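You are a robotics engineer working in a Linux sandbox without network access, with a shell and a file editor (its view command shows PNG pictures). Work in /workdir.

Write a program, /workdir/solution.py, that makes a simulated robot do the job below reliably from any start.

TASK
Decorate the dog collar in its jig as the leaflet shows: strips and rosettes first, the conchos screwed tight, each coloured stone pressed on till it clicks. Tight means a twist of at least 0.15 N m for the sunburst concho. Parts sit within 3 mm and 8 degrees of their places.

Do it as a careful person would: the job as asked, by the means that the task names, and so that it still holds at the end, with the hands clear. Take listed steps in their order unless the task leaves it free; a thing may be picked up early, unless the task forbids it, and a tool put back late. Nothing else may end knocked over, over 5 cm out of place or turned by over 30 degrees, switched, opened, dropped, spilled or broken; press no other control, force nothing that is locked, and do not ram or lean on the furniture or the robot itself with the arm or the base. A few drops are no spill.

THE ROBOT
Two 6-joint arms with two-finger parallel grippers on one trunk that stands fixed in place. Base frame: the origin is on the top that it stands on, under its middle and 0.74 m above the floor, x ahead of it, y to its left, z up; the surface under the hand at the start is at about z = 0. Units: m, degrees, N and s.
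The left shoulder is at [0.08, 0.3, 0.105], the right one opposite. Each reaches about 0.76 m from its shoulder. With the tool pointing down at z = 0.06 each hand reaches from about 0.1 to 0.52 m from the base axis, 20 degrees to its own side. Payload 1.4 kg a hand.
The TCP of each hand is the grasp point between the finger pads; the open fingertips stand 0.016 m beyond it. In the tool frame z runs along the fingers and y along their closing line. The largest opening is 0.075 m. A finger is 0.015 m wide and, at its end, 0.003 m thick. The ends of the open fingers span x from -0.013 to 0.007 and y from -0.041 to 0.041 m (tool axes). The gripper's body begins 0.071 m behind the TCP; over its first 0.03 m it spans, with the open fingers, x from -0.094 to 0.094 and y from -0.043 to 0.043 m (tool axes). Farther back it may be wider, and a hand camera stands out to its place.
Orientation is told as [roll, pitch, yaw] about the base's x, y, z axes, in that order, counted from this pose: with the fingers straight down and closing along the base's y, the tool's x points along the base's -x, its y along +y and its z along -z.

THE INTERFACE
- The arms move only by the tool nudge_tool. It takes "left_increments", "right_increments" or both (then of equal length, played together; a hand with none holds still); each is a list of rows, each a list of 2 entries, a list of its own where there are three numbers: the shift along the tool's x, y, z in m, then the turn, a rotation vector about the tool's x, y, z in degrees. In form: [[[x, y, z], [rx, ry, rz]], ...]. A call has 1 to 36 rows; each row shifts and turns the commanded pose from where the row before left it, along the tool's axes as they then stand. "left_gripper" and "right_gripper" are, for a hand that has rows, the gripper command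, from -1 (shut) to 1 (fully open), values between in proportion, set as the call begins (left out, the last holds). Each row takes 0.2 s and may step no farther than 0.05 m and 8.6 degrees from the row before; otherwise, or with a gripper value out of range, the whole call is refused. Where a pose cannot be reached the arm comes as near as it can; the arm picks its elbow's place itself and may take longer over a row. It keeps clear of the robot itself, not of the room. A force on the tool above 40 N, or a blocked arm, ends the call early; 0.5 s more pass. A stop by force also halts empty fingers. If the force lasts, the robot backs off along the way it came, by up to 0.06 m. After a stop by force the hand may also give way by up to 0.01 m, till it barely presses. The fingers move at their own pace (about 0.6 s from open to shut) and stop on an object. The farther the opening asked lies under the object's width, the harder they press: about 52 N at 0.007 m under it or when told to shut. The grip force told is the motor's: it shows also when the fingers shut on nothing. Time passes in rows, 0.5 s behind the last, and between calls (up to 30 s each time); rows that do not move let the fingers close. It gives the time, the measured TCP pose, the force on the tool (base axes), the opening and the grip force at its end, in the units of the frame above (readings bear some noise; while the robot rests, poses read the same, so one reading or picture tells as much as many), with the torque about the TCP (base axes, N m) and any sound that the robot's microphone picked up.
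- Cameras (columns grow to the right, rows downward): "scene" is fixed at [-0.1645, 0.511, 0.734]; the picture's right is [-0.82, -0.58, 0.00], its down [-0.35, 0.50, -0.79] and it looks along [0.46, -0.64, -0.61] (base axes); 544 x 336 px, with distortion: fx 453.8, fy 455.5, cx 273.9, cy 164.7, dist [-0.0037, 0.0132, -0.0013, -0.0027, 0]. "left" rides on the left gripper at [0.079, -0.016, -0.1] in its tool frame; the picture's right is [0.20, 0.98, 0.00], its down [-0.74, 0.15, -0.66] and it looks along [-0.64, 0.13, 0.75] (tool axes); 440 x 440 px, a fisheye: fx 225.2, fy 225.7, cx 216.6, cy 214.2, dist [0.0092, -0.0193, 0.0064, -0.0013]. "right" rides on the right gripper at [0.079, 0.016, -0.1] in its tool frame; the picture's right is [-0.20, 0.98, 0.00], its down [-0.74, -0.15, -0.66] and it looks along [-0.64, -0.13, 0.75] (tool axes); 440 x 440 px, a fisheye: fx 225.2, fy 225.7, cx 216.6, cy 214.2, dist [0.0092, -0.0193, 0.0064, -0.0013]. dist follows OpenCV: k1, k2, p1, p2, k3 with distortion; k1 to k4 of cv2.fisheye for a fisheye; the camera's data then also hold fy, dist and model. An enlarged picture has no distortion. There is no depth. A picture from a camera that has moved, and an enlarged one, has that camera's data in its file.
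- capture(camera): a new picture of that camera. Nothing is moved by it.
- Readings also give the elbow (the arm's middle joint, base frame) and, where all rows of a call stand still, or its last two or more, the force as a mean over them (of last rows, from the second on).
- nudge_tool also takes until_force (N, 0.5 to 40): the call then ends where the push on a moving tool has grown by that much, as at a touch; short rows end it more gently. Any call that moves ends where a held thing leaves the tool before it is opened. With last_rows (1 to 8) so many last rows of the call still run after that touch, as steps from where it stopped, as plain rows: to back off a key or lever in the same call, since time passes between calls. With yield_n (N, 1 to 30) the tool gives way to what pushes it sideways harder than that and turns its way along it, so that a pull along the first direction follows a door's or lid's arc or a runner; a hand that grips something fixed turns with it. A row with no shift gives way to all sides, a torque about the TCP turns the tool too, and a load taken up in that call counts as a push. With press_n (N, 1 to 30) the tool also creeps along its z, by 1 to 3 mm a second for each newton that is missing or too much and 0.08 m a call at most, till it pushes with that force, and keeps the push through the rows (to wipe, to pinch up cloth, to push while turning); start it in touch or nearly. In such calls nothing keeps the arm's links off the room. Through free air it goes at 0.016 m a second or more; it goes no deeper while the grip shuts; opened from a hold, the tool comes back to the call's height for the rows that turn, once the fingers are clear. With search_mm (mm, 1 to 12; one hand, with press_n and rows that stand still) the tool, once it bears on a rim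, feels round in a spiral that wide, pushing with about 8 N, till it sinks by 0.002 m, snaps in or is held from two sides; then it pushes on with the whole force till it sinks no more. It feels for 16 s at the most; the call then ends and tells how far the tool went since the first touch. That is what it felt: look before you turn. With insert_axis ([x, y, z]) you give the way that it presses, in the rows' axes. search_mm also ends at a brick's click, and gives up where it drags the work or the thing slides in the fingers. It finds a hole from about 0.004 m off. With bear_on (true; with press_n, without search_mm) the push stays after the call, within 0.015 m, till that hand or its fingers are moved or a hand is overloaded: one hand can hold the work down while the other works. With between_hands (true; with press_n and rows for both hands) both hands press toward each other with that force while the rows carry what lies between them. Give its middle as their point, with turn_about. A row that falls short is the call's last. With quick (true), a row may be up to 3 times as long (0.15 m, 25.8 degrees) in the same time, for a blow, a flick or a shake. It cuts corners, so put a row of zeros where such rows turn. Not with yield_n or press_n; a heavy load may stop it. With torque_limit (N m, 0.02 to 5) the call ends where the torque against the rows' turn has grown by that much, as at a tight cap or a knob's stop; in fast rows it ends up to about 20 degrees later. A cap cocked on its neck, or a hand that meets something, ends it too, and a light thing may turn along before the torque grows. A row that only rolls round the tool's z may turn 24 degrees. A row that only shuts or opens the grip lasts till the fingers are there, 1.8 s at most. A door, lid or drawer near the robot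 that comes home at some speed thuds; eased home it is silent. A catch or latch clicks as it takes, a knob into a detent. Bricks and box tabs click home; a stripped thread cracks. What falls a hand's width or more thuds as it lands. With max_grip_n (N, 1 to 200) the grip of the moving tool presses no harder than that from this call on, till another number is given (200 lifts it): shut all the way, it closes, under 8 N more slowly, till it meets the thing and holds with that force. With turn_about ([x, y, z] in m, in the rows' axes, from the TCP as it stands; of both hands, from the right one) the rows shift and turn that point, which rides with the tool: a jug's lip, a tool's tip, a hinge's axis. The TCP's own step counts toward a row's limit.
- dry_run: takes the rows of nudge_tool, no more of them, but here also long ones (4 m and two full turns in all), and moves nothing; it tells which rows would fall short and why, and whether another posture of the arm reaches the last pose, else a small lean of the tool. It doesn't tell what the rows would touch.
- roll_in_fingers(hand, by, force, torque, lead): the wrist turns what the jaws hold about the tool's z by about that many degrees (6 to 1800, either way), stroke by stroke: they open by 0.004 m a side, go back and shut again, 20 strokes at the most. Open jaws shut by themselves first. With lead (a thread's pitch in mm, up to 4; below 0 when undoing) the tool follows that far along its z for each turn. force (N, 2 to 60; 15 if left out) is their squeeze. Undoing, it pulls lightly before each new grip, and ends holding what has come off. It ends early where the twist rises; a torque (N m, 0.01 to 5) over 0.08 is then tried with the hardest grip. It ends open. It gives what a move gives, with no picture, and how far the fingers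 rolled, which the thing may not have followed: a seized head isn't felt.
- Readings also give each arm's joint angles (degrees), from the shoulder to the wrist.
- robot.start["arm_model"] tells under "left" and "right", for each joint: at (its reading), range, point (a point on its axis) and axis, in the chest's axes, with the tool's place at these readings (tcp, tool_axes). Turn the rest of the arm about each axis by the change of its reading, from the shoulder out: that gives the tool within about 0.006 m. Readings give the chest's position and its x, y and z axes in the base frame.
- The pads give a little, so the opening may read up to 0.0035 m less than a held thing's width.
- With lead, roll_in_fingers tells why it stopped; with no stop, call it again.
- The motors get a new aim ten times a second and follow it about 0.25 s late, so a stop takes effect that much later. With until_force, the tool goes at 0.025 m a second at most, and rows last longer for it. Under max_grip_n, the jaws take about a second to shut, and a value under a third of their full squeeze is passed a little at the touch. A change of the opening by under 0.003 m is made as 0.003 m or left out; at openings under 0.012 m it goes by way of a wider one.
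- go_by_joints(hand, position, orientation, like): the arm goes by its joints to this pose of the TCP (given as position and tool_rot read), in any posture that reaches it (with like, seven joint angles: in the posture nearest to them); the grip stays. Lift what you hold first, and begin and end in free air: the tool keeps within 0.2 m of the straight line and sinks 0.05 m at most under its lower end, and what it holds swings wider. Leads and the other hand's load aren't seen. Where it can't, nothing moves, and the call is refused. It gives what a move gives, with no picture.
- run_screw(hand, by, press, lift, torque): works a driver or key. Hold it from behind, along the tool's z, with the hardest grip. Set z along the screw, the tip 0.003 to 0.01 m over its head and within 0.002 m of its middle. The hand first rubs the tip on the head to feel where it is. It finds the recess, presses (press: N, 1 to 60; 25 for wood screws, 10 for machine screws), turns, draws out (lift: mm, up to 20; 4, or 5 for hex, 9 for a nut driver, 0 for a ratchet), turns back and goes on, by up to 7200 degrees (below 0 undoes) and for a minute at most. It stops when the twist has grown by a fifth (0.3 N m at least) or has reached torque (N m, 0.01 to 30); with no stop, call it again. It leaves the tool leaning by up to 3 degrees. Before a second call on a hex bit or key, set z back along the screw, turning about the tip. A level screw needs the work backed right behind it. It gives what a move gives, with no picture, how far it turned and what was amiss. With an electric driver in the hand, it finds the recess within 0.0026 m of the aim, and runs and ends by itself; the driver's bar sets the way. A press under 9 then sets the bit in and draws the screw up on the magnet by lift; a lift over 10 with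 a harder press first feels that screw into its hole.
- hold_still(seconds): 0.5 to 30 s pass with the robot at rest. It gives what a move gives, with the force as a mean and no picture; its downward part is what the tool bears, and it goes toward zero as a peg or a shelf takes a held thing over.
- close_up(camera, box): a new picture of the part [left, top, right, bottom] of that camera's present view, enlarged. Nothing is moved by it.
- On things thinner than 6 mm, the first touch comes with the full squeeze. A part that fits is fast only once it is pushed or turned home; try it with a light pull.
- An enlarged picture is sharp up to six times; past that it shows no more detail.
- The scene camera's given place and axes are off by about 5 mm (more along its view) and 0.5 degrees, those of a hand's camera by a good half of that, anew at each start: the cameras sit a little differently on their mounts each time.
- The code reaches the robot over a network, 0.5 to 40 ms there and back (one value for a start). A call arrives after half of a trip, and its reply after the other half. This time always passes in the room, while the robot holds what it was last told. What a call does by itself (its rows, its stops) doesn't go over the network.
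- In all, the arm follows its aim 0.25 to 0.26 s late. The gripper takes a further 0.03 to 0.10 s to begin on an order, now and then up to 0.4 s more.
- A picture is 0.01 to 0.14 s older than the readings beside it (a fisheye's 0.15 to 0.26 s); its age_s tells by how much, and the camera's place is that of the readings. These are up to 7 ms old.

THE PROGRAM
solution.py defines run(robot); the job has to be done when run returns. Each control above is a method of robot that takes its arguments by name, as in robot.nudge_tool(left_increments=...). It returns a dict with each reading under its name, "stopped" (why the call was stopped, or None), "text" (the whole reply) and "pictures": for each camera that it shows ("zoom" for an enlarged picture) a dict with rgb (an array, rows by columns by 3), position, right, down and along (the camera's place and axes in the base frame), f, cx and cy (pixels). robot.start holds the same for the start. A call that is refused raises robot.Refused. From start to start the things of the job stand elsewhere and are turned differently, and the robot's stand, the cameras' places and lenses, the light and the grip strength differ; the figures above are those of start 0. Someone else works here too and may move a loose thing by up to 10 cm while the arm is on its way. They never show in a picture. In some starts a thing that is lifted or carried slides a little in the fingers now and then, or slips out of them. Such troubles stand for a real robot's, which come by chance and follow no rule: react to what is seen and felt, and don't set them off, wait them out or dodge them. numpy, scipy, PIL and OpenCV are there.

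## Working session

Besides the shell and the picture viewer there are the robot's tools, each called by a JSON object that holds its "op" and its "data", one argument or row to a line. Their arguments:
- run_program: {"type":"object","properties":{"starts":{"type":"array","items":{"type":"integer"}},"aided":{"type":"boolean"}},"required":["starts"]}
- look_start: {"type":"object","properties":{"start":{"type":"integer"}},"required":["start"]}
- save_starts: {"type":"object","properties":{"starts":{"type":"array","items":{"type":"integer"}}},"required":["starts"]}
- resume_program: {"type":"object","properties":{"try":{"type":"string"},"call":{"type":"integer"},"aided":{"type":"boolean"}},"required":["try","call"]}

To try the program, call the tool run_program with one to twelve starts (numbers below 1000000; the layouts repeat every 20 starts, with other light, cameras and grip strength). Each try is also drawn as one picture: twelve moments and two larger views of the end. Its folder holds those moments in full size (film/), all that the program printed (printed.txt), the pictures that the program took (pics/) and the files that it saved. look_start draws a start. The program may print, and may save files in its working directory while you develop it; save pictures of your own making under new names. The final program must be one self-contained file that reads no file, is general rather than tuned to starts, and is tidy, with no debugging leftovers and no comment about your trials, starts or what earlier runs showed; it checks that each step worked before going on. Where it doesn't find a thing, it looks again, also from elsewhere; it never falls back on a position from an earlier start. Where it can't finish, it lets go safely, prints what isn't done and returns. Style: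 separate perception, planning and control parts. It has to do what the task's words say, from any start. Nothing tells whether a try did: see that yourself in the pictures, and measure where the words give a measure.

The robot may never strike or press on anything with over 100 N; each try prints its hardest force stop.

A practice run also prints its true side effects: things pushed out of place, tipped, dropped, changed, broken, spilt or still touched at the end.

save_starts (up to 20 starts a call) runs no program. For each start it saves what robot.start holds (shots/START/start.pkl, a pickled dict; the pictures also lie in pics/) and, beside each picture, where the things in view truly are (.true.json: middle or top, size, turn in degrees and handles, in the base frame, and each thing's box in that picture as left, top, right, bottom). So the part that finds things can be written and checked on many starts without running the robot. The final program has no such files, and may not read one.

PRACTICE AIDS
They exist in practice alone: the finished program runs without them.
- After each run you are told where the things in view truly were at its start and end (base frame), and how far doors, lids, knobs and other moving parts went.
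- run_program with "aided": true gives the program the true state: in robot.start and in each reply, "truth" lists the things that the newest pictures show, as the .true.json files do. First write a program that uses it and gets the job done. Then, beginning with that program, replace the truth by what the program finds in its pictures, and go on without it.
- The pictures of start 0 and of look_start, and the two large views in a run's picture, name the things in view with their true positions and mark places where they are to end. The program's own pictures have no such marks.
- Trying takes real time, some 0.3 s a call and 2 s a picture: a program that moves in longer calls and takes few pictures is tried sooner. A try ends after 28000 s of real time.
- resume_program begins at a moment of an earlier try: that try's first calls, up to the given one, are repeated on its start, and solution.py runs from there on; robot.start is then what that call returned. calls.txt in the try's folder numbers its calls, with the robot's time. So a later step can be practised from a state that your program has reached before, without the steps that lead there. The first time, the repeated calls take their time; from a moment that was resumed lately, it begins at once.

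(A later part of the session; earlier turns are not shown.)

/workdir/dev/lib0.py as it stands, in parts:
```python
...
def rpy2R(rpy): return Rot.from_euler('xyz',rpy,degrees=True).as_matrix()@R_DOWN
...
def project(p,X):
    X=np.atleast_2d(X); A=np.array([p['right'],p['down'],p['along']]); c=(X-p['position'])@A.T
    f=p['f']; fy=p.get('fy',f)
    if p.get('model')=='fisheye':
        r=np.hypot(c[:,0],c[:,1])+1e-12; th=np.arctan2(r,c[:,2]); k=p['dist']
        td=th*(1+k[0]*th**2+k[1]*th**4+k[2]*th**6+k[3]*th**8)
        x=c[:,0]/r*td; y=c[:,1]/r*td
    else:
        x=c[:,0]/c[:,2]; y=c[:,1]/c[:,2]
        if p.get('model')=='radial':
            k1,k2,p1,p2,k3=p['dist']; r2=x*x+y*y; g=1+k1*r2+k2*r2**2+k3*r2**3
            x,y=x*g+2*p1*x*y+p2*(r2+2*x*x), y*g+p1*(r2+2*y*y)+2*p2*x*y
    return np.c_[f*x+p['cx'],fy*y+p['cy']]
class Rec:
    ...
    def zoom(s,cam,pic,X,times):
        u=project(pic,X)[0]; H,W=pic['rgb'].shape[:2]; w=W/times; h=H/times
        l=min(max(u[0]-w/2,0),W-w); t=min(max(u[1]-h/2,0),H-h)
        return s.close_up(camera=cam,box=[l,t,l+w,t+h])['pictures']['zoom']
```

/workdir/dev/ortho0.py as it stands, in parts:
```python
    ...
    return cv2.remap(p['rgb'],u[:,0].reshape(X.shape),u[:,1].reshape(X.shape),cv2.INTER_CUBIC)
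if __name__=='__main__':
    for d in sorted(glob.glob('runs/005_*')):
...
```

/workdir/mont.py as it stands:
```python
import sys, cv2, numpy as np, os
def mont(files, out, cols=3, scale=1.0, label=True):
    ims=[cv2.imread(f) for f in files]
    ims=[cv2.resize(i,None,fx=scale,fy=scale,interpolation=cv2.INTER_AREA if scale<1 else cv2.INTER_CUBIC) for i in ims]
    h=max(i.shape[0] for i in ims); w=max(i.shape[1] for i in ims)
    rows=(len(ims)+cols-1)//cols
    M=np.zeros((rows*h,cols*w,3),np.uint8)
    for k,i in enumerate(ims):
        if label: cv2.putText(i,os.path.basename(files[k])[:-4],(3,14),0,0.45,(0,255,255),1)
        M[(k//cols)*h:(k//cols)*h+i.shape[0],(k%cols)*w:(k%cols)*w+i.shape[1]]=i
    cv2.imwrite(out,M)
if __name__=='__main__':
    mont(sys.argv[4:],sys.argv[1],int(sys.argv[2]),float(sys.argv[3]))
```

{"op": "run_program", "data": {
  "starts": [24,31,28],
  "aided": true
}}

```text
start 24: the program ran to its end; ended at 194 s after 198 calls; force stops 0; side effects: none; picture: runs/006_start24/film.png
truly, at the start (base frame, m): leather overlay strip middle [0.397, 0.115, 0.018], turned -90.0 degrees; leather overlay strip middle [0.354, -0.151, 0.01], turned -97.0 degrees; leather rosette middle [0.325, 0.025, 0.018], turned -90.0 degrees; leather rosette middle [0.325, -0.265, 0.018], turned -90.0 degrees; leather rosette middle [0.325, 0.145, 0.018], turned -90.0 degrees; sunburst concho middle [0.275, 0.232, 0.005], turned 3.0 degrees; sunburst concho middle [0.455, -0.256, 0.005], turned -155.0 degrees; sunburst concho middle [0.451, -0.32, 0.005], turned -149.0 degrees; stone stud middle [0.36, -0.055, 0.014], turned 130.0 degrees; stone stud middle [0.444, 0.07, 0.006], turned 74.0 degrees; stone stud middle [0.451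, 0.032, 0.006], turned -84.0 degrees; stone stud middle [0.434, -0.136, 0.006], turned -174.0 degrees; stone stud middle [0.343, 0.239, 0.006], turned -106.0 degrees; stone stud middle [0.152, -0.105, 0.006], turned -76.0 degrees; knurled pommel nut middle [0.365, 0.355, 0.011], turned 90.0 degrees; leather handle ring middle [0.29, 0.375, 0.007], turned -90.0 degrees
truly, at the end (base frame, m): leather overlay strip middle [0.397, 0.115, 0.018], turned -90.0 degrees; leather overlay strip middle [0.354, -0.151, 0.01], turned -97.0 degrees; leather rosette middle [0.325, 0.025, 0.018], turned -90.0 degrees; leather rosette middle [0.325, -0.265, 0.018], turned -90.0 degrees; leather rosette middle [0.325, 0.145, 0.018], turned -90.0 degrees; sunburst concho middle [0.275, 0.232, 0.005], turned 3.0 degrees; sunburst concho middle [0.455, -0.256, 0.005], turned -155.0 degrees; sunburst concho middle [0.451, -0.32, 0.005], turned -149.0 degrees; stone stud middle [0.36, -0.055, 0.014], turned 130.0 degrees; stone stud middle [0.444, 0.07, 0.006], turned 74.0 degrees; stone stud middle [0.451, 0.032, 0.006], turned -84.0 degrees; stone stud middle [0.434, -0.136, 0.006], turned -174.0 degrees; stone stud middle [0.343, 0.239, 0.006], turned -106.0 degrees; stone stud middle [0.152, -0.105, 0.006], turned -76.0 degrees; leather handle ring middle [0.29, 0.375, 0.007], turned -90.0 degrees; knurled pommel nut middle [0.365, 0.355, 0.011], turned 90.0 degrees
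[0.2379342  0.00197191 0.13453659] [-0.47698276227372816, 3.636723949525898, np.float64(59.472915522725465)] right hand would fall short: row 8 (row 8: joint 4 at its end (1 is at the shoulder); short by 0.004 m and 0.0 degrees; no clear posture reaches the last pose from here; it does with the tool turned by [14.0, 4.0, 0.0] degrees about the base axes)
[ 0.29228887 -0.00229754  0.13963224] [3.5915493995021226, -0.3196388855272314, np.float64(98.4272761693002)] right hand would fall short: row 8 (row 8: joint 4 at its end (1 is at the shoulder); short by 0.014 m and 3.0 degrees; no clear posture reaches the last pose from here; it does with the tool turned by [2.0, -15.0, 0.0] degrees about the base axes)
1 0.075
0.3 0.049
-0.04 0.0361
-0.31 0.026
-0.57 0.016
-1 0.0
[ 0.23253597 -0.07143986  0.09714047] [-0.6101004562364212, 0.6904028287262749, np.float64(-133.0005389243593)] left hand would fall short: row 5, 6, 7, 8, 9, 10, 11, 12, 13, 14, 15, 16, 17, 18, 19, 20, 21, 22, 23, 24, 25 (row 5: joint 6 at its end (1 is at the shoulder); short by 0.004 m and 3.0 degrees; another posture of the arm reaches the last pose)
[ 0.24942932 -0.01853839  0.1368807 ] [1.7321058765264565, 3.8440638014278905, np.float64(-45.84057961883584)] left hand would fall short: row 6 (row 6: joint 4 at its end (1 is at the shoulder); short by 0.03 m and 1.0 degrees; no clear posture reaches the last pose from here; it does with the tool turned by [0.0, -15.0, -1.0] degrees about the base axes)
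1 0.075
0.3 0.049
-0.04 0.0361
-0.31 0.026
-0.57 0.016
-1 0.0

start 31: the program ran to its end; ended at 201 s after 202 calls; force stops 0; side effects: none; picture: runs/006_start31/film.png
truly, at the start (base frame, m): leather overlay strip middle [0.335, 0.165, 0.018], turned -90.0 degrees; leather overlay strip middle [0.335, -0.185, 0.018], turned -90.0 degrees; leather rosette middle [0.275, 0.075, 0.018], turned -90.0 degrees; leather rosette middle [0.275, -0.215, 0.018], turned -90.0 degrees; leather rosette middle [0.275, 0.195, 0.018], turned -90.0 degrees; sunburst concho middle [0.329, 0.057, 0.013], turned -19.0 degrees; sunburst concho middle [0.257, -0.349, 0.005], turned 88.0 degrees; sunburst concho middle [0.323, -0.044, 0.013], turned -93.0 degrees; stone stud middle [0.309, -0.324, 0.006], turned -66.0 degrees; stone stud middle [0.401, -0.196, 0.006], turned -164.0 degrees; stone stud middle [0.395, -0.002, 0.006], turned -179.0 degrees; stone stud middle [0.307, -0.109, 0.014], turned 4.0 degrees; stone stud middle [0.33, -0.283, 0.006], turned 6.0 degrees; stone stud middle [0.247, 0.242, 0.006], turned -12.0 degrees; knurled pommel nut middle [0.315, 0.405, 0.011], turned 90.0 degrees; steel butt ring middle [0.32, 0.48, 0.005], turned -90.0 degrees
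truly, at the end (base frame, m): leather overlay strip middle [0.335, 0.165, 0.018], turned -90.0 degrees; leather overlay strip middle [0.335, -0.185, 0.018], turned -90.0 degrees; leather rosette middle [0.275, 0.075, 0.018], turned -90.0 degrees; leather rosette middle [0.275, -0.215, 0.018], turned -90.0 degrees; leather rosette middle [0.275, 0.195, 0.018], turned -90.0 degrees; sunburst concho middle [0.329, 0.057, 0.013], turned -19.0 degrees; sunburst concho middle [0.257, -0.349, 0.005], turned 88.0 degrees; sunburst concho middle [0.323, -0.044, 0.013], turned -93.0 degrees; stone stud middle [0.309, -0.324, 0.006], turned -66.0 degrees; stone stud middle [0.401, -0.196, 0.006], turned -164.0 degrees; stone stud middle [0.395, -0.002, 0.006], turned -179.0 degrees; stone stud middle [0.307, -0.109, 0.014], turned 4.0 degrees; stone stud middle [0.33, -0.283, 0.006], turned 6.0 degrees; stone stud middle [0.247, 0.242, 0.006], turned -12.0 degrees; knurled pommel nut middle [0.315, 0.405, 0.011], turned 90.0 degrees; leather handle ring middle [0.24, 0.425, 0.007], turned -90.0 degrees
 (1 is at the shoulder); short by 0.027 m and 5.0 degrees; no clear posture reaches the last pose from here; it does with the tool turned by [5.0, -14.0, 0.0] degrees about the base axes)
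1 0.075
0.3 0.049
-0.04 0.036
-0.31 0.026
-0.57 0.016
-1 0.0
[ 0.31849885 -0.02329584  0.13344665] [2.127336941910979, 3.322591680894127, np.float64(-118.42254688101471)] left hand would fall short: row 5 (row 5: joint 4 at its end (1 is at the shoulder); short by 0.015 m and 3.0 degrees; no clear posture reaches the last pose from here; it does with the tool turned by [4.0, -14.0, 0.0] degrees about the base axes)
[ 0.30738325 -0.0153539   0.13915215] [-2.5364534025942502, 3.704153120994138, np.float64(2.27791362241485)] left hand would fall short: row 4, 6, 8, 10, 13 (row 4: joint 4 at its end (1 is at the shoulder); short by 0.005 m and 7.0 degrees; no clear posture reaches the last pose from here; it does with the tool turned by [-15.0, 0.0, 1.0] degrees about the base axes)
[0.29654472 0.15890044 0.07541988] [1.6302861541343825, 2.56882470715711, np.float64(55.91290829950258)] left hand would fall short: row 5, 6, 7, 8, 9, 10, 11, 12, 13, 14, 15, 16, 17, 18, 19, 20, 21, 22 (row 5: joint 6 at its end (1 is at the shoulder); short by 0.007 m and 5.0 degrees; another posture of the arm reaches the last pose)
[ 0.33557735 -0.00823505  0.12150849] [3.310701341385303, -0.19082342424997556, np.float64(17.279809265386)] left hand would fall short: row 9, 11, 13, 15, 18, 21, 24 (row 9: joint 4 at its end (1 is at the shoulder); short by 0.005 m and 7.0 degrees; no clear posture reaches the last pose from here; it does with the tool turned by [-14.0, -4.0, 0.0] degrees about the base axes)
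[ 0.2980185  -0.03917011  0.10912851] [-2.9811322246266316, 1.8089880874718425, np.float64(-94.52524447057814)] left hand would fall short: row 10, 12, 14, 16, 19 (row 10: joint 4 at its end (1 is at the shoulder); short by 0.005 m and 7.0 degrees; no clear posture reaches the last pose from here; it does with the tool turned by [-1.0, -15.0, 0.0] degrees about the base axes)
[ 0.27623996 -0.05130118  0.11106511] [1.5518763451719622, 0.6838366860849749, np.float64(-16.466542493358823)] left hand would fall short: row 16 (row 16: joint 4 at its end (1 is at the shoulder); short by 0.005 m and 3.0 degrees; no clear posture reaches the last pose from here; it does with the tool turned by [-14.0, 4.0, 0.0] degrees about the base axes)
1 0.075
0.3 0.049
-0.04 0.036
-0.31 0.026
-0.57 0.016
-1 0.0

start 28: the program ran to its end; ended at 172 s after 196 calls; force stops 0; side effects: none; picture: runs/006_start28/film.png
truly, at the start (base frame, m): leather overlay strip middle [0.337, 0.062, 0.018], turned -86.0 degrees; leather overlay strip middle [0.337, -0.283, 0.018], turned -87.0 degrees; leather rosette middle [0.275, -0.025, 0.018], turned -90.0 degrees; leather rosette middle [0.275, -0.315, 0.018], turned -90.0 degrees; leather rosette middle [0.275, 0.095, 0.018], turned -90.0 degrees; sunburst concho middle [0.137, 0.187, 0.005], turned -102.0 degrees; sunburst concho middle [0.398, -0.281, 0.005], turned 53.0 degrees; sunburst concho middle [0.295, -0.43, 0.005], turned -9.0 degrees; stone stud middle [0.407, -0.067, 0.006], turned 59.0 degrees; stone stud middle [0.392, -0.126, 0.006], turned -86.0 degrees; stone stud middle [0.296, -0.188, 0.014], turned 171.0 degrees; stone stud middle [0.315, -0.11, 0.014], turned -177.0 degrees; stone stud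 middle [0.404, 0.016, 0.006], turned -138.0 degrees; stone stud middle [0.236, -0.118, 0.006], turned 113.0 degrees; knurled pommel nut middle [0.315, 0.305, 0.011], turned 90.0 degrees; steel butt ring middle [0.32, 0.38, 0.005], turned -90.0 degrees
truly, at the end (base frame, m): leather overlay strip middle [0.337, 0.062, 0.018], turned -86.0 degrees; leather overlay strip middle [0.337, -0.283, 0.018], turned -87.0 degrees; leather rosette middle [0.275, -0.025, 0.018], turned -90.0 degrees; leather rosette middle [0.275, -0.315, 0.018], turned -90.0 degrees; leather rosette middle [0.275, 0.095, 0.018], turned -90.0 degrees; sunburst concho middle [0.137, 0.187, 0.005], turned -102.0 degrees; sunburst concho middle [0.398, -0.281, 0.005], turned 53.0 degrees; sunburst concho middle [0.295, -0.43, 0.005], turned -9.0 degrees; stone stud middle [0.407, -0.067, 0.006], turned 59.0 degrees; stone stud middle [0.392, -0.126, 0.006], turned -86.0 degrees; stone stud middle [0.296, -0.188, 0.014], turned 171.0 degrees; stone stud middle [0.315, -0.11, 0.014], turned -177.0 degrees; stone stud middle [0.404, 0.016, 0.006], turned -138.0 degrees; stone stud middle [0.236, -0.118, 0.006], turned 113.0 degrees; knurled pommel nut middle [0.315, 0.305, 0.011], turned 90.0 degrees; leather handle ring middle [0.24, 0.325, 0.007], turned -90.0 degrees
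[ 0.26557941 -0.225745    0.08312568] [3.1049465652734387, -2.193044572661405, np.float64(-47.720502128264165)] right hand would fall short: row 6, 7, 8, 9, 10, 11, 12, 13, 14, 15, 16, 17, 18, 19, 20, 21, 22, 23 (row 6: joint 6 at its end (1 is at the shoulder); short by 0.014 m and 7.0 degrees; another posture of the arm reaches the last pose)
1 0.075
0.3 0.049
-0.04 0.036
-0.31 0.026
-0.57 0.016
-1 0.0
[ 0.19942932 -0.06853839  0.1368807 ] [1.7321058765264565, 3.8440638014278905, np.float64(-55.85664331765395)] left hand would fall short: row 5, 6 (row 5: joint 4 at its end (1 is at the shoulder); short by 0.021 m and 1.0 degrees; no clear posture reaches the last pose from here; it does with the tool turned by [-3.0, -15.0, -1.0] degrees about the base axes)
1 0.075
0.3 0.049
-0.04 0.036
-0.31 0.026
-0.57 0.016
-1 0.0
```

```bash
cd /workdir; ls -la --time-style=full-iso runs/006*/log.pkl runs/006*/solution.py runs/006*/film.png; python3 mont.py pics/a.png 4 1 $(ls runs/006_start24/pics/*zoom.png | head -12)
```

```text
-rw-r--r-- 1 agent agent  1581812 1970-01-01 00:00:00.000000000 +0000 runs/006_start24/film.png
-rw-r--r-- 1 agent agent 42931153 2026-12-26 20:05:45.778985512 +0000 runs/006_start24/log.pkl
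-rw-r--r-- 1 agent agent     3709 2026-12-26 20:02:48.241256263 +0000 runs/006_start24/solution.py
-rw-r--r-- 1 agent agent  1575945 1970-01-01 00:00:00.000000000 +0000 runs/006_start28/film.png
-rw-r--r-- 1 agent agent 42916775 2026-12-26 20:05:34.330986026 +0000 runs/006_start28/log.pkl
-rw-r--r-- 1 agent agent     3709 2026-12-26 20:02:49.413865490 +0000 runs/006_start28/solution.py
-rw-r--r-- 1 agent agent  1598899 1970-01-01 00:00:00.000000000 +0000 runs/006_start31/film.png
-rw-r--r-- 1 agent agent 42949107 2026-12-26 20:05:53.226985177 +0000 runs/006_start31/log.pkl
-rw-r--r-- 1 agent agent     3709 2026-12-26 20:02:48.297024219 +0000 runs/006_start31/solution.py
```

View /workdir/pics/a.png

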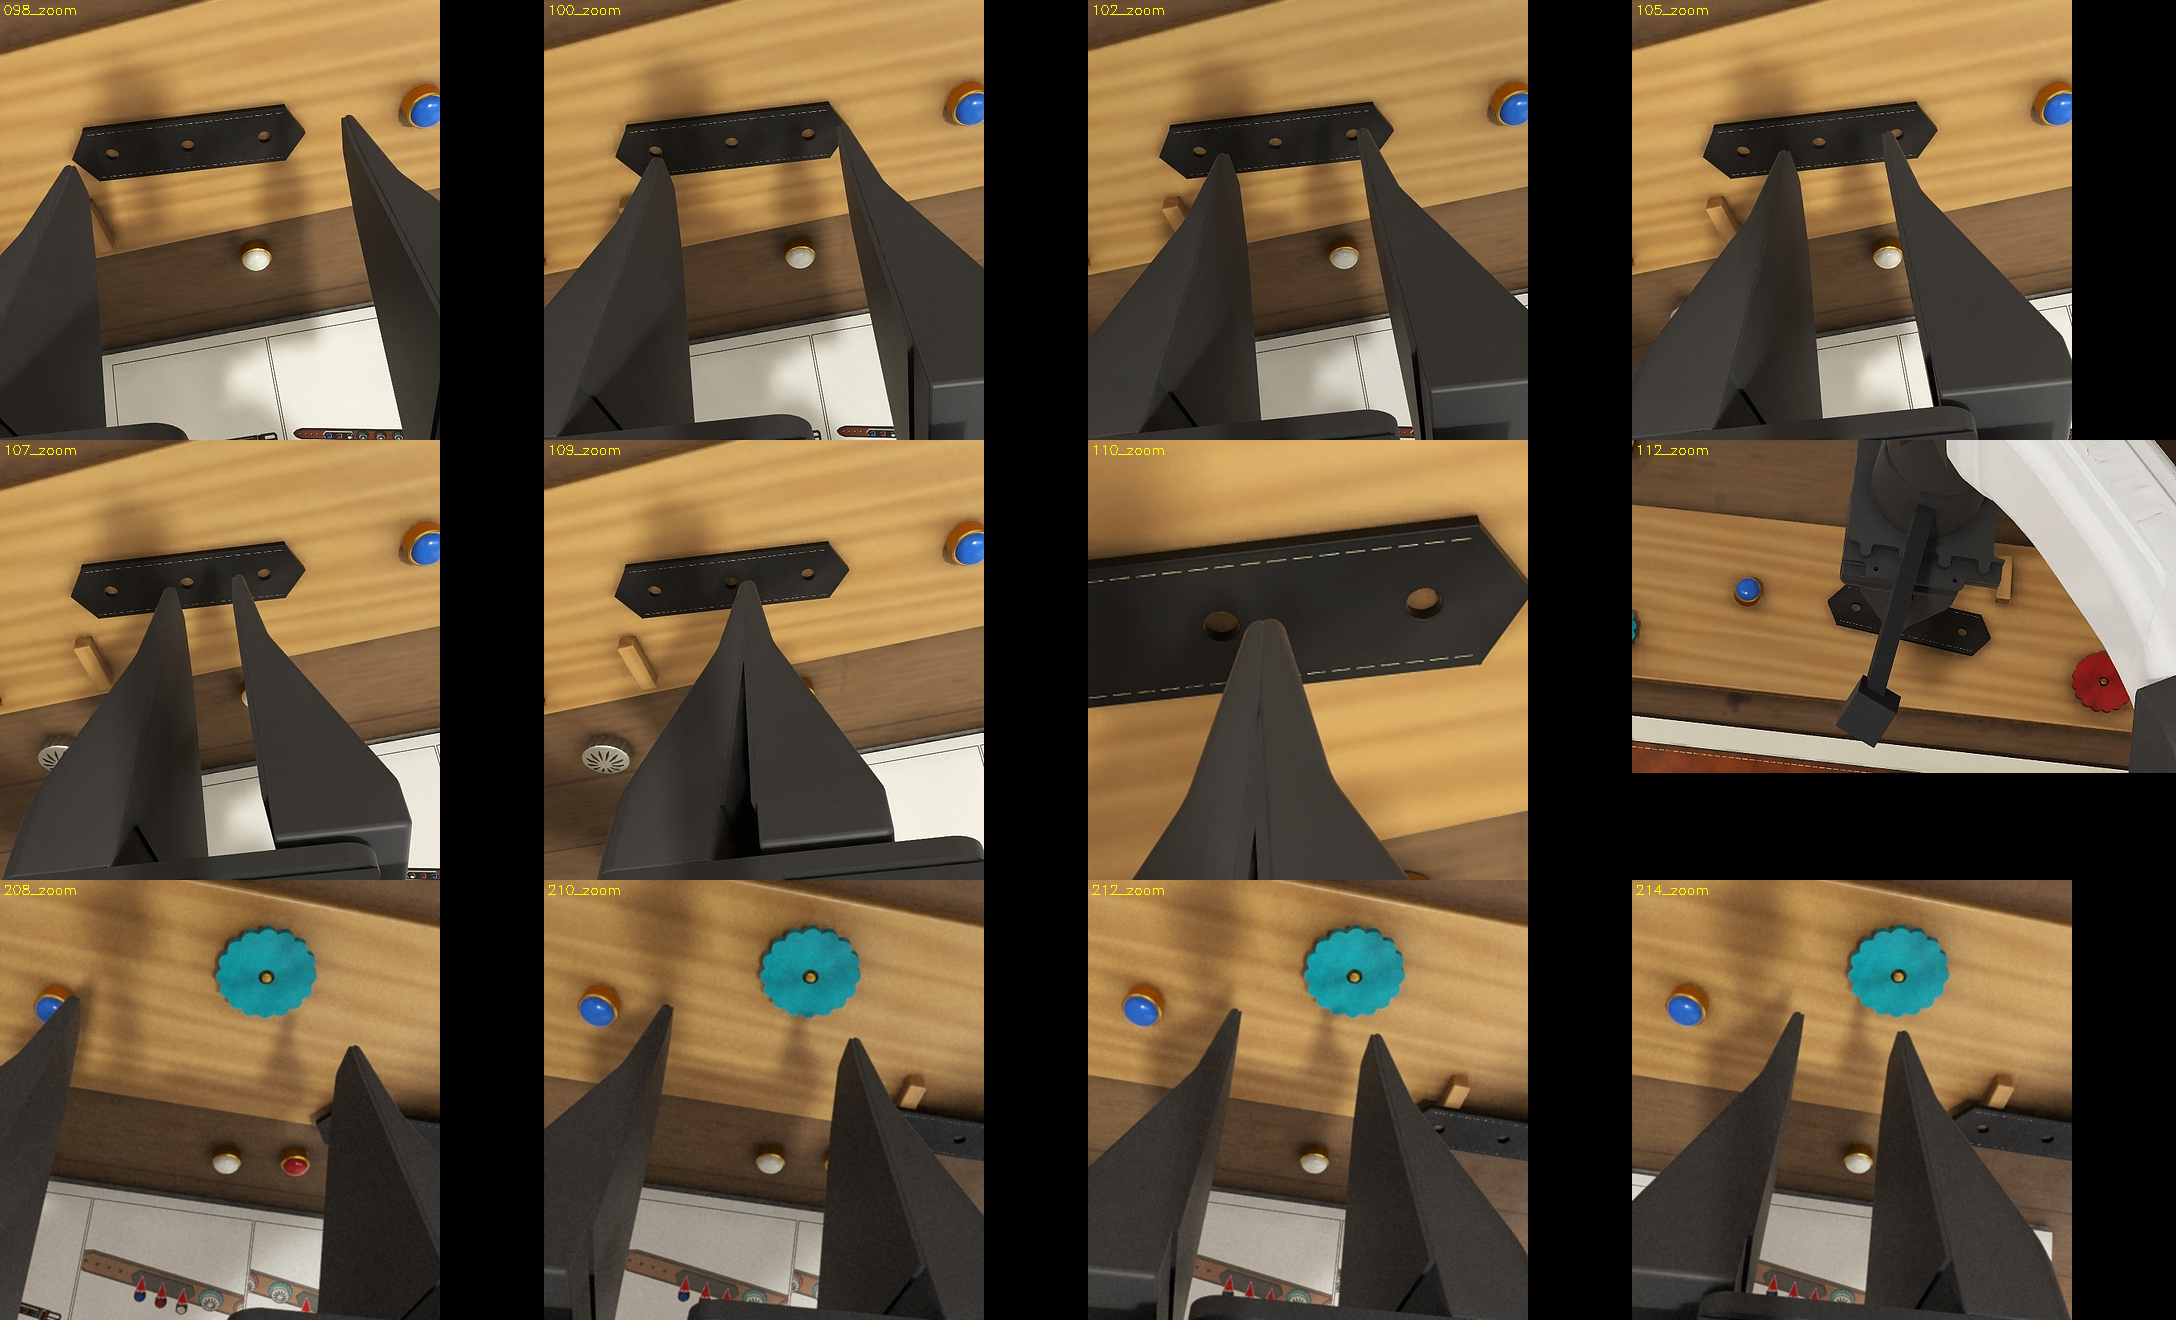

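```bash
cd /workdir; cat > dev/ba.py <<'EOF'
import sys; sys.path.insert(0,'dev')
from lib0 import *
from scipy.optimize import least_squares
from scipy.ndimage import map_coordinates, gaussian_filter1d
G=dict(jw=0.034,jy1=0.258,jy0=-0.282,jh=0.017,iw=0.020,iy1=0.246,iy0=-0.270,bx0=0.057,bx1=0.177,by1=0.235,by0=-0.253,bh=0.008,ch=0.016)
def segs(g):
    S=[]
    def rect(x0,x1,y0,y1,z,sg,kind):
        # outward normal * sg points to the dark side
        S.append(([x0,y0,z],[x0,y1,z],[-sg,0,0],kind)); S.append(([x1,y0,z],[x1,y1,z],[sg,0,0],kind))
        S.append(([x0,y0,z],[x1,y0,z],[0,-sg,0],kind)); S.append(([x0,y1,z],[x1,y1,z],[0,sg,0],kind))
    rect(-g['jw'],g['jw'],g['jy0'],g['jy1'],g['jh'],1,'jo')
    rect(-g['iw'],g['iw'],g['iy0'],g['iy1'],g['jh'],-1,'ji')
    rect(g['bx0'],g['bx1'],g['by0'],g['by1'],g['bh'],1,'b')
    return S
NS=[int(np.linalg.norm(np.subtract(b,a))/0.005) for a,b,n,k in segs(G)]
def samples(g):
    P=[];N=[];T=[];I=[]
    for i,((a,b,n,k),m) in enumerate(zip(segs(g),NS)):
        t=np.linspace(0,1,m+2)[1:-1,None]; a=np.array(a);b=np.array(b)
        P.append(a+t*(b-a)); N.append(np.tile(n,(m,1))); T.append(np.tile((b-a)/np.linalg.norm(b-a),(m,1))); I+= [i]*m
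    return np.vstack(P),np.vstack(N).astype(float),np.vstack(T),np.array(I)
def moved(p,x):
    q=dict(p); R=Rot.from_rotvec(x[3:6]).as_matrix()
    q['position']=p['position']+x[:3]
    for k in ('right','down','along'): q[k]=R@p[k]
    return q
def finger_mask(p):
    return None
def measure(p,L,g,org,rng):
    P,N,T,I=samples(g); P=P+org
    u=project(p,P); t=project(p,P+T*1e-4)-u; t/=np.linalg.norm(t,axis=1)[:,None]
    n=np.c_[t[:,1],-t[:,0]]; s=np.sign(((project(p,P+N*1e-4)-u)*n).sum(1)); n*=s[:,None]
    H,W=L.shape
    ok=(u[:,0]>3)&(u[:,0]<W-4)&(u[:,1]>3)&(u[:,1]<H-4)&((P-p['position'])@p['along']>0.02)
    if p.get('model')=='fisheye': ok&=np.hypot(u[:,0]-p['cx'],u[:,1]-p['cy'])<228
    ds=np.arange(-rng-2,rng+2.01,0.25)
    q=u[:,None]+ds[None,:,None]*n[:,None]
    prof=map_coordinates(L,[q[...,1],q[...,0]],order=1,mode='nearest')
    gr=-gaussian_filter1d(prof,3,axis=1,order=1)[:,8:-8]*4; ds=ds[8:-8]
    w=gr*np.exp(-0.5*(ds/rng)**2)
    j=np.clip(w.argmax(1),1,len(ds)-2); k=np.arange(len(j))
    for _ in range(4):
        j=np.clip(j+(gr[k,j+1]>gr[k,j])-1*(gr[k,j-1]>gr[k,j]),1,len(ds)-2)
    a,b,c=gr[k,j-1],gr[k,j],gr[k,j+1]
    d=ds[j]+0.25*np.clip(0.5*(a-c)/np.minimum(a-2*b+c,-1e-9),-1,1)
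    ok&=(b>4)&(j>1)&(j<len(ds)-2)
    return np.where(ok)[0],(u+d[:,None]*n)[ok],n[ok],b[ok]
def lum(p): return p['rgb'].astype(np.float32)@np.array([0.3,0.5,0.2],np.float32)
def fit(p,org,g,ranges=(20,14,9,6,4,2.5,2)):
    L=lum(p); x=np.zeros(6); P=samples(g)[0]+org
    for rng in ranges:
        idx,m,n,s=measure(moved(p,x),L,g,org,rng)
        f=lambda x: np.r_[((project(moved(p,x),P[idx])-m)*n).sum(1),x[:3]/0.01*rng/5,x[3:]/0.05*rng/5]
        x=least_squares(f,x,loss='cauchy',f_scale=max(rng/6,0.25),x_scale=[1,1,1,4,4,4]).x
    r=f(x)[:-6]
    return x,idx,m,n,r
def draw(p,org,g,idx=None,m=None,r=None,s=2):
    im=cv2.resize(p['rgb'][:,:,::-1],None,fx=s,fy=s,interpolation=cv2.INTER_CUBIC)
    for u in project(p,samples(g)[0]+org): cv2.circle(im,tuple(np.round((u+.5)*s-.5).astype(int)),1,(0,255,0),-1)
    return im
def load(d):
    log=pickle.load(open(d+'/log.pkl','rb'))
    ros=sorted([t['centre'] for t in log[0][2]['truth'] if 'rosette' in t['name']],key=lambda c:c[1])
    org=np.array([ros[0][0]-0.085,ros[0][1]+0.215,0]); out=[]
    for n,k,r in log:
        if 'time' in r: last=r
        if n=='capture' and k['camera']!='scene': out.append((k['camera'],r['pictures'][k['camera']],last))
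    return org,out
if __name__=='__main__':
    org,obs=load(sys.argv[1]); ims=[]
    for h,p,last in obs:
        x,idx,m,n,r=fit(p,org,G)
        print(h,np.round(x[:3]*1000,1),np.round(np.degrees(x[3:]),2),len(idx),(abs(r)<0.5).sum(),last[h+'_joint angles'])
        ims.append(draw(moved(p,x),org,G,s=1))
    cv2.imwrite('pics/a.png',np.vstack([np.hstack(ims[i*4+j] for j in range(4)) if 0 else np.hstack([ims[i*4+j] for j in range(4)]) for i in (0,1,8)]))
EOF
python3 dev/ba.py runs/006_start24 | awk 'NR%2'
```

```text
right [-18.3 -27.6   1.9] [ 1.92 -4.49 -1.06] 286 249 [35.5, 8.9, 0.0, 109.2, 60.4, 93.6, -64.2]
right [-16.9 -54.3  -8.4] [ 2.24 -4.07 -1.13] 278 205 [48.4, 15.2, 0.0, 100.5, 65.3, 92.5, -20.6]
right [-11.2  16.6  -2.1] [ 1.71 -4.97 -0.77] 266 195 [29.4, 23.4, 0.0, 88.6, 69.2, 87.5, 28.7]
right [-19.5  12.3   3. ] [ 1.87 -5.48 -0.95] 436 417 [27.1, 20.1, 0.0, 85.1, 74.8, 94.8, -44.1]
right [-13.   10.1  -4.5] [ 1.51 -4.37 -1.19] 476 396 [26.2, 2.8, 0.0, 113.0, 62.9, 88.9, -26.0]
right [-10.    7.1  17.2] [ 0.33 -6.54 -0.66] 235 204 [0.7, 11.6, 0.0, 93.6, 73.1, 87.2, 77.2]
right [-20.6  10.6  -5.4] [ 2.25 -5.02 -1.23] 389 368 [44.2, 24.8, 0.0, 73.9, 82.8, 93.2, -16.6]
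right [-14.7   6.3  -8.3] [ 2.06 -5.46 -0.77] 467 385 [39.0, 13.1, 0.0, 88.8, 76.5, 90.3, 40.8]
right [-16.    5.2  -0.9] [ 2.46 -4.65 -1.13] 293 284 [44.7, 42.6, 0.0, 55.1, 83.0, 92.1, -20.2]
right [-10.   10.6   8. ] [ 1.92 -6.15 -0.79] 345 331 [27.7, 26.2, 0.0, 72.5, 84.4, 91.4, 70.0]
right [-21.9   9.6  -8.8] [ 2.4  -4.1  -0.96] 433 367 [55.4, 3.8, 0.0, 107.4, 71.4, 92.0, -42.1]
right [-15.5  -0.7   2.9] [ 1.76 -5.32 -1.6 ] 333 321 [26.8, 32.1, 0.0, 72.7, 77.7, 87.7, -27.0]
right [-20.2   7.1   6.2] [ 1.18 -5.38 -0.91] 478 437 [26.7, 1.5, 0.0, 107.0, 69.6, 87.5, -78.4]
left [-13.7  -5.4  -3. ] [-2.48 -4.9  -0.5 ] 323 251 [48.3, 16.5, 0.0, 95.8, 69.1, 89.2, 76.1]
left [-13.4  -2.8   2.7] [-1.75 -5.92 -1.19] 162 106 [23.1, 15.1, 0.0, 98.9, 62.1, 90.5, 59.1]
left [-16.8  -6.4 -16.8] [-1.69 -7.65 -0.56] 406 296 [33.2, 4.6, 0.0, 100.1, 77.9, 89.7, 16.2]
left [-14.3 -12.5  12.3] [-2.61 -6.73 -0.27] 405 359 [41.2, 33.8, 0.0, 66.2, 80.7, 92.6, -67.7]
left [-18.1  -3.8   3.1] [-1.12 -7.02 -0.65] 196 176 [25.9, 19.5, 0.0, 93.3, 70.2, 87.7, 78.5]
left [-20.  -11.   -7.2] [-2.36 -7.24 -0.66] 439 390 [41.6, 19.9, 0.0, 76.8, 81.2, 88.2, -19.5]
left [  4.    3.1 -13.3] [-2.6   1.63 -0.45] 411 352 [42.3, 11.7, 0.0, 105.1, 63.0, 89.3, -50.4]
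left [-17.3  -2.  -10.3] [-1.4  -7.71 -0.83] 282 237 [23.0, 6.2, 0.0, 97.0, 76.6, 87.5, 29.3]
left [12.8 -9.5  0.7] [-2.45  3.67 -0.41] 362 245 [42.4, 6.7, 0.0, 109.2, 65.8, 93.3, -15.7]
left [  1.6  -0.6 -19.6] [-2.54 -0.11 -0.45] 267 241 [34.9, 29.6, 0.0, 77.1, 70.7, 91.4, -10.3]
left [-22.4  -0.9  -2.9] [-3.2  -5.08 -0.4 ] 320 280 [66.6, 27.1, 0.0, 76.4, 76.9, 92.6, -63.1]
left [-17.7   0.8   1.8] [-2.23 -6.47 -0.77] 452 339 [43.9, 14.3, 0.0, 93.2, 71.5, 87.8, -55.4]
left [-17.5   1.5   1.1] [-2.95 -7.09 -2.1 ] 110 90 [22.8, 24.8, 0.0, 87.5, 67.3, 88.3, 45.7]
```

View /workdir/pics/a.png

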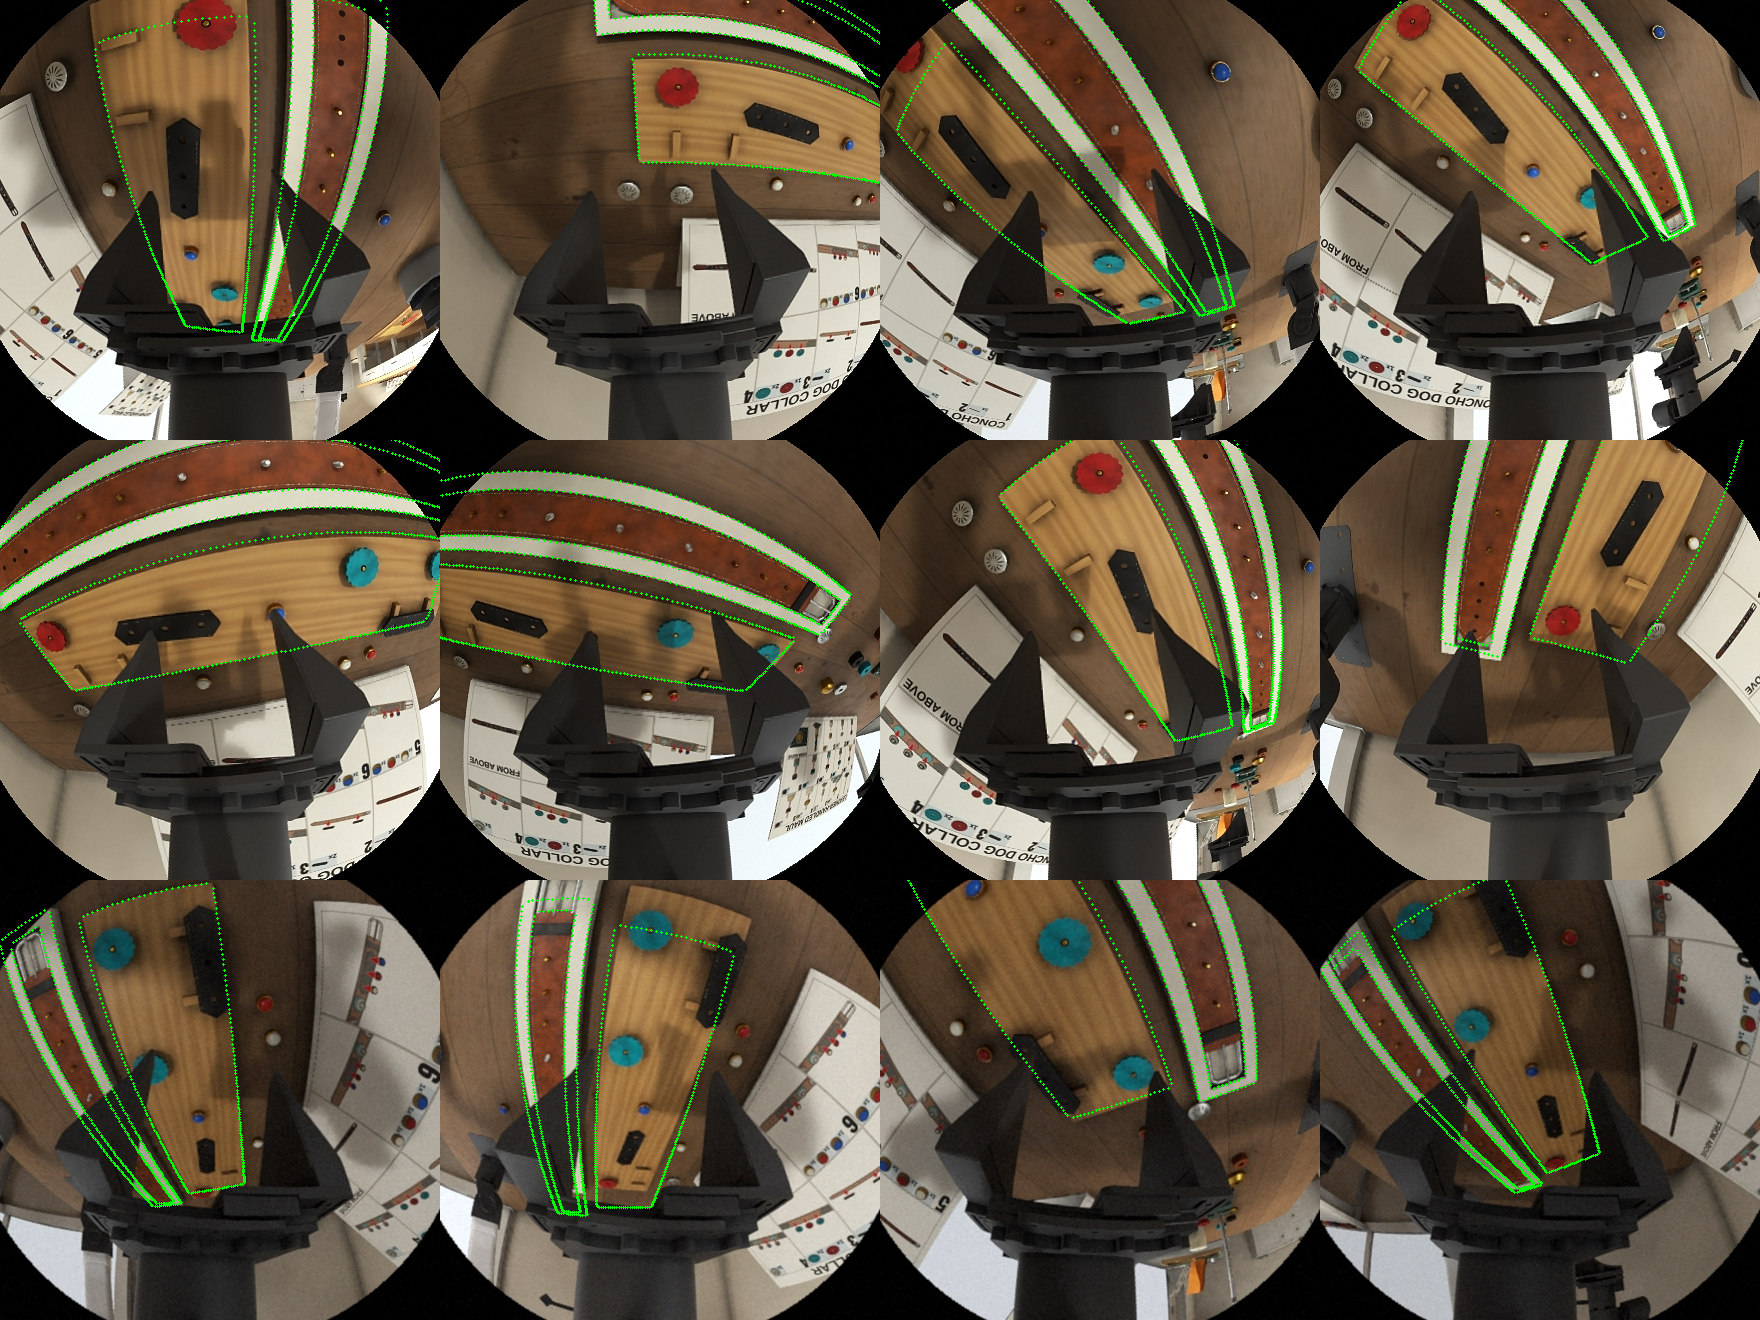

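```bash
cd /workdir; cat > dev/kin.py <<'EOF'
import sys; sys.path.insert(0,'dev')
from lib0 import *
from scipy.optimize import least_squares
J=[0,1,3,4,5,6]
def rod(a,t):
    K=np.array([[0,-a[2],a[1]],[a[2],0,-a[0]],[-a[1],a[0],0]]); return np.eye(3)+np.sin(t)*K+(1-np.cos(t))*K@K
class Kin:
    def __init__(s,start,h):
        m=start['arm_model'][h]; c=np.array(start['chest position'])
        s.q0=np.radians(np.array(m['at'])[J]); s.pt=np.array(m['point'])[J]+[0,0,0.105]; s.ax=np.array(m['axis'])[J]; s.ax/=np.linalg.norm(s.ax,axis=1)[:,None]
        s.tcp=np.array(m['tcp'])+[0,0,0.105]; U,_,V=np.linalg.svd(np.array(m['tool_axes']).T); s.R=U@V
    def fk(s,q,full=False):
        R=np.eye(3); t=np.zeros(3); A=[];P=[]
        for i in range(6):
            A.append(R@s.ax[i]); P.append(R@s.pt[i]+t)
            Ri=rod(s.ax[i],q[i]-s.q0[i]); t=R@(s.pt[i]-Ri@s.pt[i])+t; R=R@Ri
        if full: return R@s.tcp+t,R@s.R,np.array(A),np.array(P)
        return R@s.tcp+t,R@s.R
    def ik(s,p,R,q):
        q=q.copy()
        for _ in range(20):
            t,Rq,A,P=s.fk(q,True); Jm=np.vstack([np.cross(A,t-P).T,A.T])
            e=np.r_[p-t,Rot.from_matrix(R@Rq.T).as_rotvec()]
            q+=np.linalg.solve(Jm,e)
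            if abs(e).max()<1e-7: break
        return q
if __name__=='__main__':
    log=pickle.load(open('runs/006_start24/log.pkl','rb'))
    for h in ('right','left'):
        k=Kin(log[0][2],h); E=[];C=[]
        for n,kw,r in log:
            if 'time' in r:
                last=r
                q=np.radians(np.array(r[h+'_joint angles'])[J]); p,R=k.fk(q)
                E.append(np.r_[(p-r[h+'_position'])*1000,np.degrees(Rot.from_matrix(R@rpy2R(r[h+'_tool_rot']).T).as_rotvec())])
            if n=='capture' and kw['camera']==h:
                p=r['pictures'][h]; R=rpy2R(last[h+'_tool_rot'])
                C.append(np.r_[R.T@(p['position']-last[h+'_position'])*1000,R.T@p['right'],R.T@p['along']])
        print(np.mean(E,0).round(2),np.std(E,0).round(2)); print(np.mean(C,0).round(4),np.std(C,0).round(4))
        print(k.fk(np.radians([0,0,90,90,90,0]),True))
EOF
python3 dev/kin.py
```

```text
[ 0.07  0.02 -0.09  0.    0.01 -0.02] [0.19 0.17 0.21 0.04 0.06 0.04]
[ 7.876790e+01  1.594210e+01 -1.004419e+02 -2.034000e-01  9.791000e-01
 -1.000000e-04 -6.428000e-01 -1.335000e-01  7.544000e-01] [5.923e-01 3.581e-01 1.621e-01 6.000e-04 1.000e-04 6.000e-04 4.000e-04
 7.000e-04 4.000e-04]
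(array([ 0.28101962, -0.30004429,  0.18871546]), array([[-9.99999982e-01,  9.12163117e-05, -1.65646280e-04],
       [ 9.12053709e-05,  9.99999994e-01,  6.60553689e-05],
       [ 1.65652304e-04,  6.60402599e-05, -9.99999984e-01]]), array([[ 0.00000000e+00,  0.00000000e+00,  1.00000000e+00],
       [-2.40367118e-05,  1.00000000e+00,  0.00000000e+00],
       [-2.40367118e-05,  1.00000000e+00,  2.52199013e-19],
       [-2.40367118e-05,  1.00000000e+00,  7.77073513e-19],
       [-9.99999986e-01,  7.23200983e-05,  1.48850899e-04],
       [-1.73204872e-04,  8.97861582e-05, -9.99999981e-01]]), array([[ 0.06      , -0.3       ,  0.0641    ],
       [ 0.08000099, -0.29998152,  0.105     ],
       [ 0.08005682, -0.30002347,  0.36902207],
       [ 0.32499123, -0.3000035 ,  0.42896769],
       [ 0.3645557 , -0.30004471,  0.35498458],
       [ 0.32497263, -0.29997869,  0.31972744]]))
[ 0.04 -0.09  0.05 -0.   -0.    0.  ] [0.2  0.19 0.21 0.05 0.05 0.05]
[ 7.878720e+01 -1.621910e+01 -1.004995e+02  2.029000e-01  9.792000e-01
  3.000000e-04 -6.428000e-01  1.329000e-01  7.544000e-01] [1.658e-01 1.562e-01 1.687e-01 5.000e-04 1.000e-04 6.000e-04 5.000e-04
 5.000e-04 4.000e-04]
(array([0.28100059, 0.30000534, 0.1887919 ]), array([[-9.99999994e-01,  8.28758602e-06,  1.05990444e-04],
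       [ 8.28738128e-06,  1.00000000e+00, -1.93214728e-06],
       [-1.05990460e-04, -1.93126889e-06, -9.99999994e-01]]), array([[ 0.00000000e+00,  0.00000000e+00, -1.00000000e+00],
       [-2.68657510e-05,  1.00000000e+00,  0.00000000e+00],
       [-2.68657510e-05,  1.00000000e+00,  2.15772780e-19],
       [-2.68657510e-05,  1.00000000e+00,  2.14774610e-20],
       [ 9.99999998e-01,  2.59958225e-05,  6.08956815e-05],
       [-1.40057744e-04, -2.38898027e-05,  9.99999990e-01]]), array([[0.06      , 0.3       , 0.0641    ],
       [0.08000098, 0.29997454, 0.105     ],
       [0.07994802, 0.29995155, 0.36907061],
       [0.32496989, 0.29994444, 0.4290741 ],
       [0.36446058, 0.29997958, 0.35504509],
       [0.3249751 , 0.29995689, 0.31976072]]))
```

```bash
cd /workdir; cat > dev/ba2.py <<'EOF'
import sys; sys.path.insert(0,'dev')
from ba import *
from kin import *
import pickle
G['bx0']=0.060; G['bx1']=0.180
def campose(k,q,mount):
    p,R=k.fk(q); return p+R@mount[0],R@mount[1]   # columns right,down,along
def withpose(p,c,Rc):
    q=dict(p); q['position']=c; q['right'],q['down'],q['along']=Rc.T; return q
def occl(p):
    L=p['rgb'].astype(np.float32); return L
class Run:
    def __init__(s,d):
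        s.org,s.obs=load(d); st=pickle.load(open(d+'/log.pkl','rb'))[0][2]
        s.k={h:Kin(st,h) for h in ('left','right')}; s.q=[]; s.mount={}
        for h in s.k:
            M=[]
            for hh,p,last in s.obs:
                if hh!=h: continue
                R=rpy2R(last[h+'_tool_rot']); M.append((R.T@(p['position']-last[h+'_position']),R.T@np.array([p['right'],p['down'],p['along']]).T))
            U,_,V=np.linalg.svd(np.mean([m[1] for m in M],0)); s.mount[h]=(np.median([m[0] for m in M],0),U@V)
        for h,p,last in s.obs:
            Rc=np.array([p['right'],p['down'],p['along']]).T; U,_,V=np.linalg.svd(Rc); R=U@V@s.mount[h][1].T
            s.q.append(s.k[h].ik(p['position']-R@s.mount[h][0],R,np.radians(np.array(last[h+'_joint angles'])[J])))
        s.dq=np.zeros((len(s.obs),6)); s.dm={h:np.zeros(6) for h in s.k}
    def pic(s,i,dq=None,dm=None):
        h,p,last=s.obs[i]; dq=s.dq[i] if dq is None else dq; dm=s.dm[h] if dm is None else dm
        m=(s.mount[h][0]+dm[:3],Rot.from_rotvec(dm[3:]).as_matrix()@s.mount[h][1])
        return withpose(p,*campose(s.k[h],s.q[i]+dq,m))
    def fit(s,i,mu,sd,ranges):
        L=lum(s.obs[i][1]); x=mu.copy(); P=samples(G)[0]+s.org
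        for rng in ranges:
            idx,m,n,st=measure(s.pic(i,x),L,G,s.org,rng)
            f=lambda x: np.r_[((project(s.pic(i,x),P[idx])-m)*n).sum(1),(x-mu)/sd*max(rng/3,1)]
            x=least_squares(f,x,loss='cauchy',f_scale=max(rng/6,0.25)).x
        r=f(x)[:-6]
        return x,(idx,m,n),(abs(r)<0.5).sum()
if __name__=='__main__':
    runs=[Run('runs/006_start%d'%s) for s in (24,31,28)]
    for R in runs:
        R.meas=[None]*len(R.obs)
        for h in R.k:
            I=[i for i,o in enumerate(R.obs) if o[0]==h]
            mu=np.zeros(6)
            for rep,(sd,ranges) in enumerate(((0.05,(20,14,9,6,4,2.5)),(0.015,(8,6,4,2.5)),(0.01,(5,3,2,1.5)))):
                for i in I: R.dq[i],R.meas[i],c=R.fit(i,mu,sd,ranges)
                mu=np.median(R.dq[I],0); print(h,np.degrees(mu).round(2),np.degrees(1.48*np.median(abs(R.dq[I]-mu),0)).round(2))
    pickle.dump([(R.dq,R.meas) for R in runs],open('dev/ba2.pkl','wb'))
EOF
time python3 dev/ba2.py
```

```text
left [ 3.65 -6.16  7.76 -8.17  3.69  2.68] [1.19 2.03 2.69 1.5  1.43 1.19]
left [ 3.72 -5.83  6.47 -7.58  3.73  2.79] [1.34 1.71 2.32 1.46 1.24 1.38]
left [ 3.86 -5.95  6.6  -7.67  3.77  2.95] [1.05 1.51 2.37 1.48 1.11 1.2 ]
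right [ 2.88 -6.87  5.72 -5.9   2.09  3.65] [1.44 1.49 2.72 1.64 1.17 1.31]
right [ 3.35 -6.48  5.34 -5.83  2.39  4.27] [1.26 1.58 1.9  1.44 1.06 1.48]
right [ 3.37 -6.39  4.91 -5.75  2.08  4.28] [1.   1.91 2.64 2.1  1.48 1.4 ]
left [ 2.45 -3.29  2.19 -0.9   3.56 -0.44] [1.19 1.69 2.23 1.58 0.72 0.81]
left [ 2.9  -3.1   1.72 -0.81  3.69 -0.21] [0.92 1.68 2.19 1.03 0.71 0.63]
left [ 2.93 -2.55  1.55 -0.66  3.58 -0.15] [0.74 1.07 1.32 0.86 0.99 0.61]
right [ 4.49 -5.52  4.03 -4.04  5.31  5.98] [1.38 2.26 3.3  1.93 0.89 0.95]
right [ 4.68 -5.13  3.53 -3.65  5.16  6.19] [1.5  2.34 2.81 1.7  1.22 1.21]
right [ 4.68 -5.01  3.43 -3.65  5.43  6.35] [1.09 1.81 1.77 1.65 1.48 1.66]
left [ 2.4  -2.09  2.12 -1.23  5.11 -0.95] [0.86 1.36 2.03 1.42 0.63 0.71]
left [ 2.29 -2.05  1.69 -1.21  5.   -0.92] [0.98 1.4  1.55 1.21 0.8  0.73]
left [ 2.04 -1.84  0.95 -0.71  4.73 -0.88] [1.6  1.66 1.21 0.89 2.07 1.43]
right [ 3.03 -5.31  3.8  -3.81  0.94  1.63] [1.88 2.53 2.51 1.68 2.02 2.44]
right [ 3.32 -5.21  2.27 -3.23  1.79  2.09] [1.81 3.07 4.2  1.29 1.82 2.13]
right [ 3.49 -4.42  2.24 -3.32  2.5   2.08] [2.87 1.98 2.9  2.09 2.86 3.03]
real	1m2.021s
user	1m1.774s
sys	0m0.352s
```

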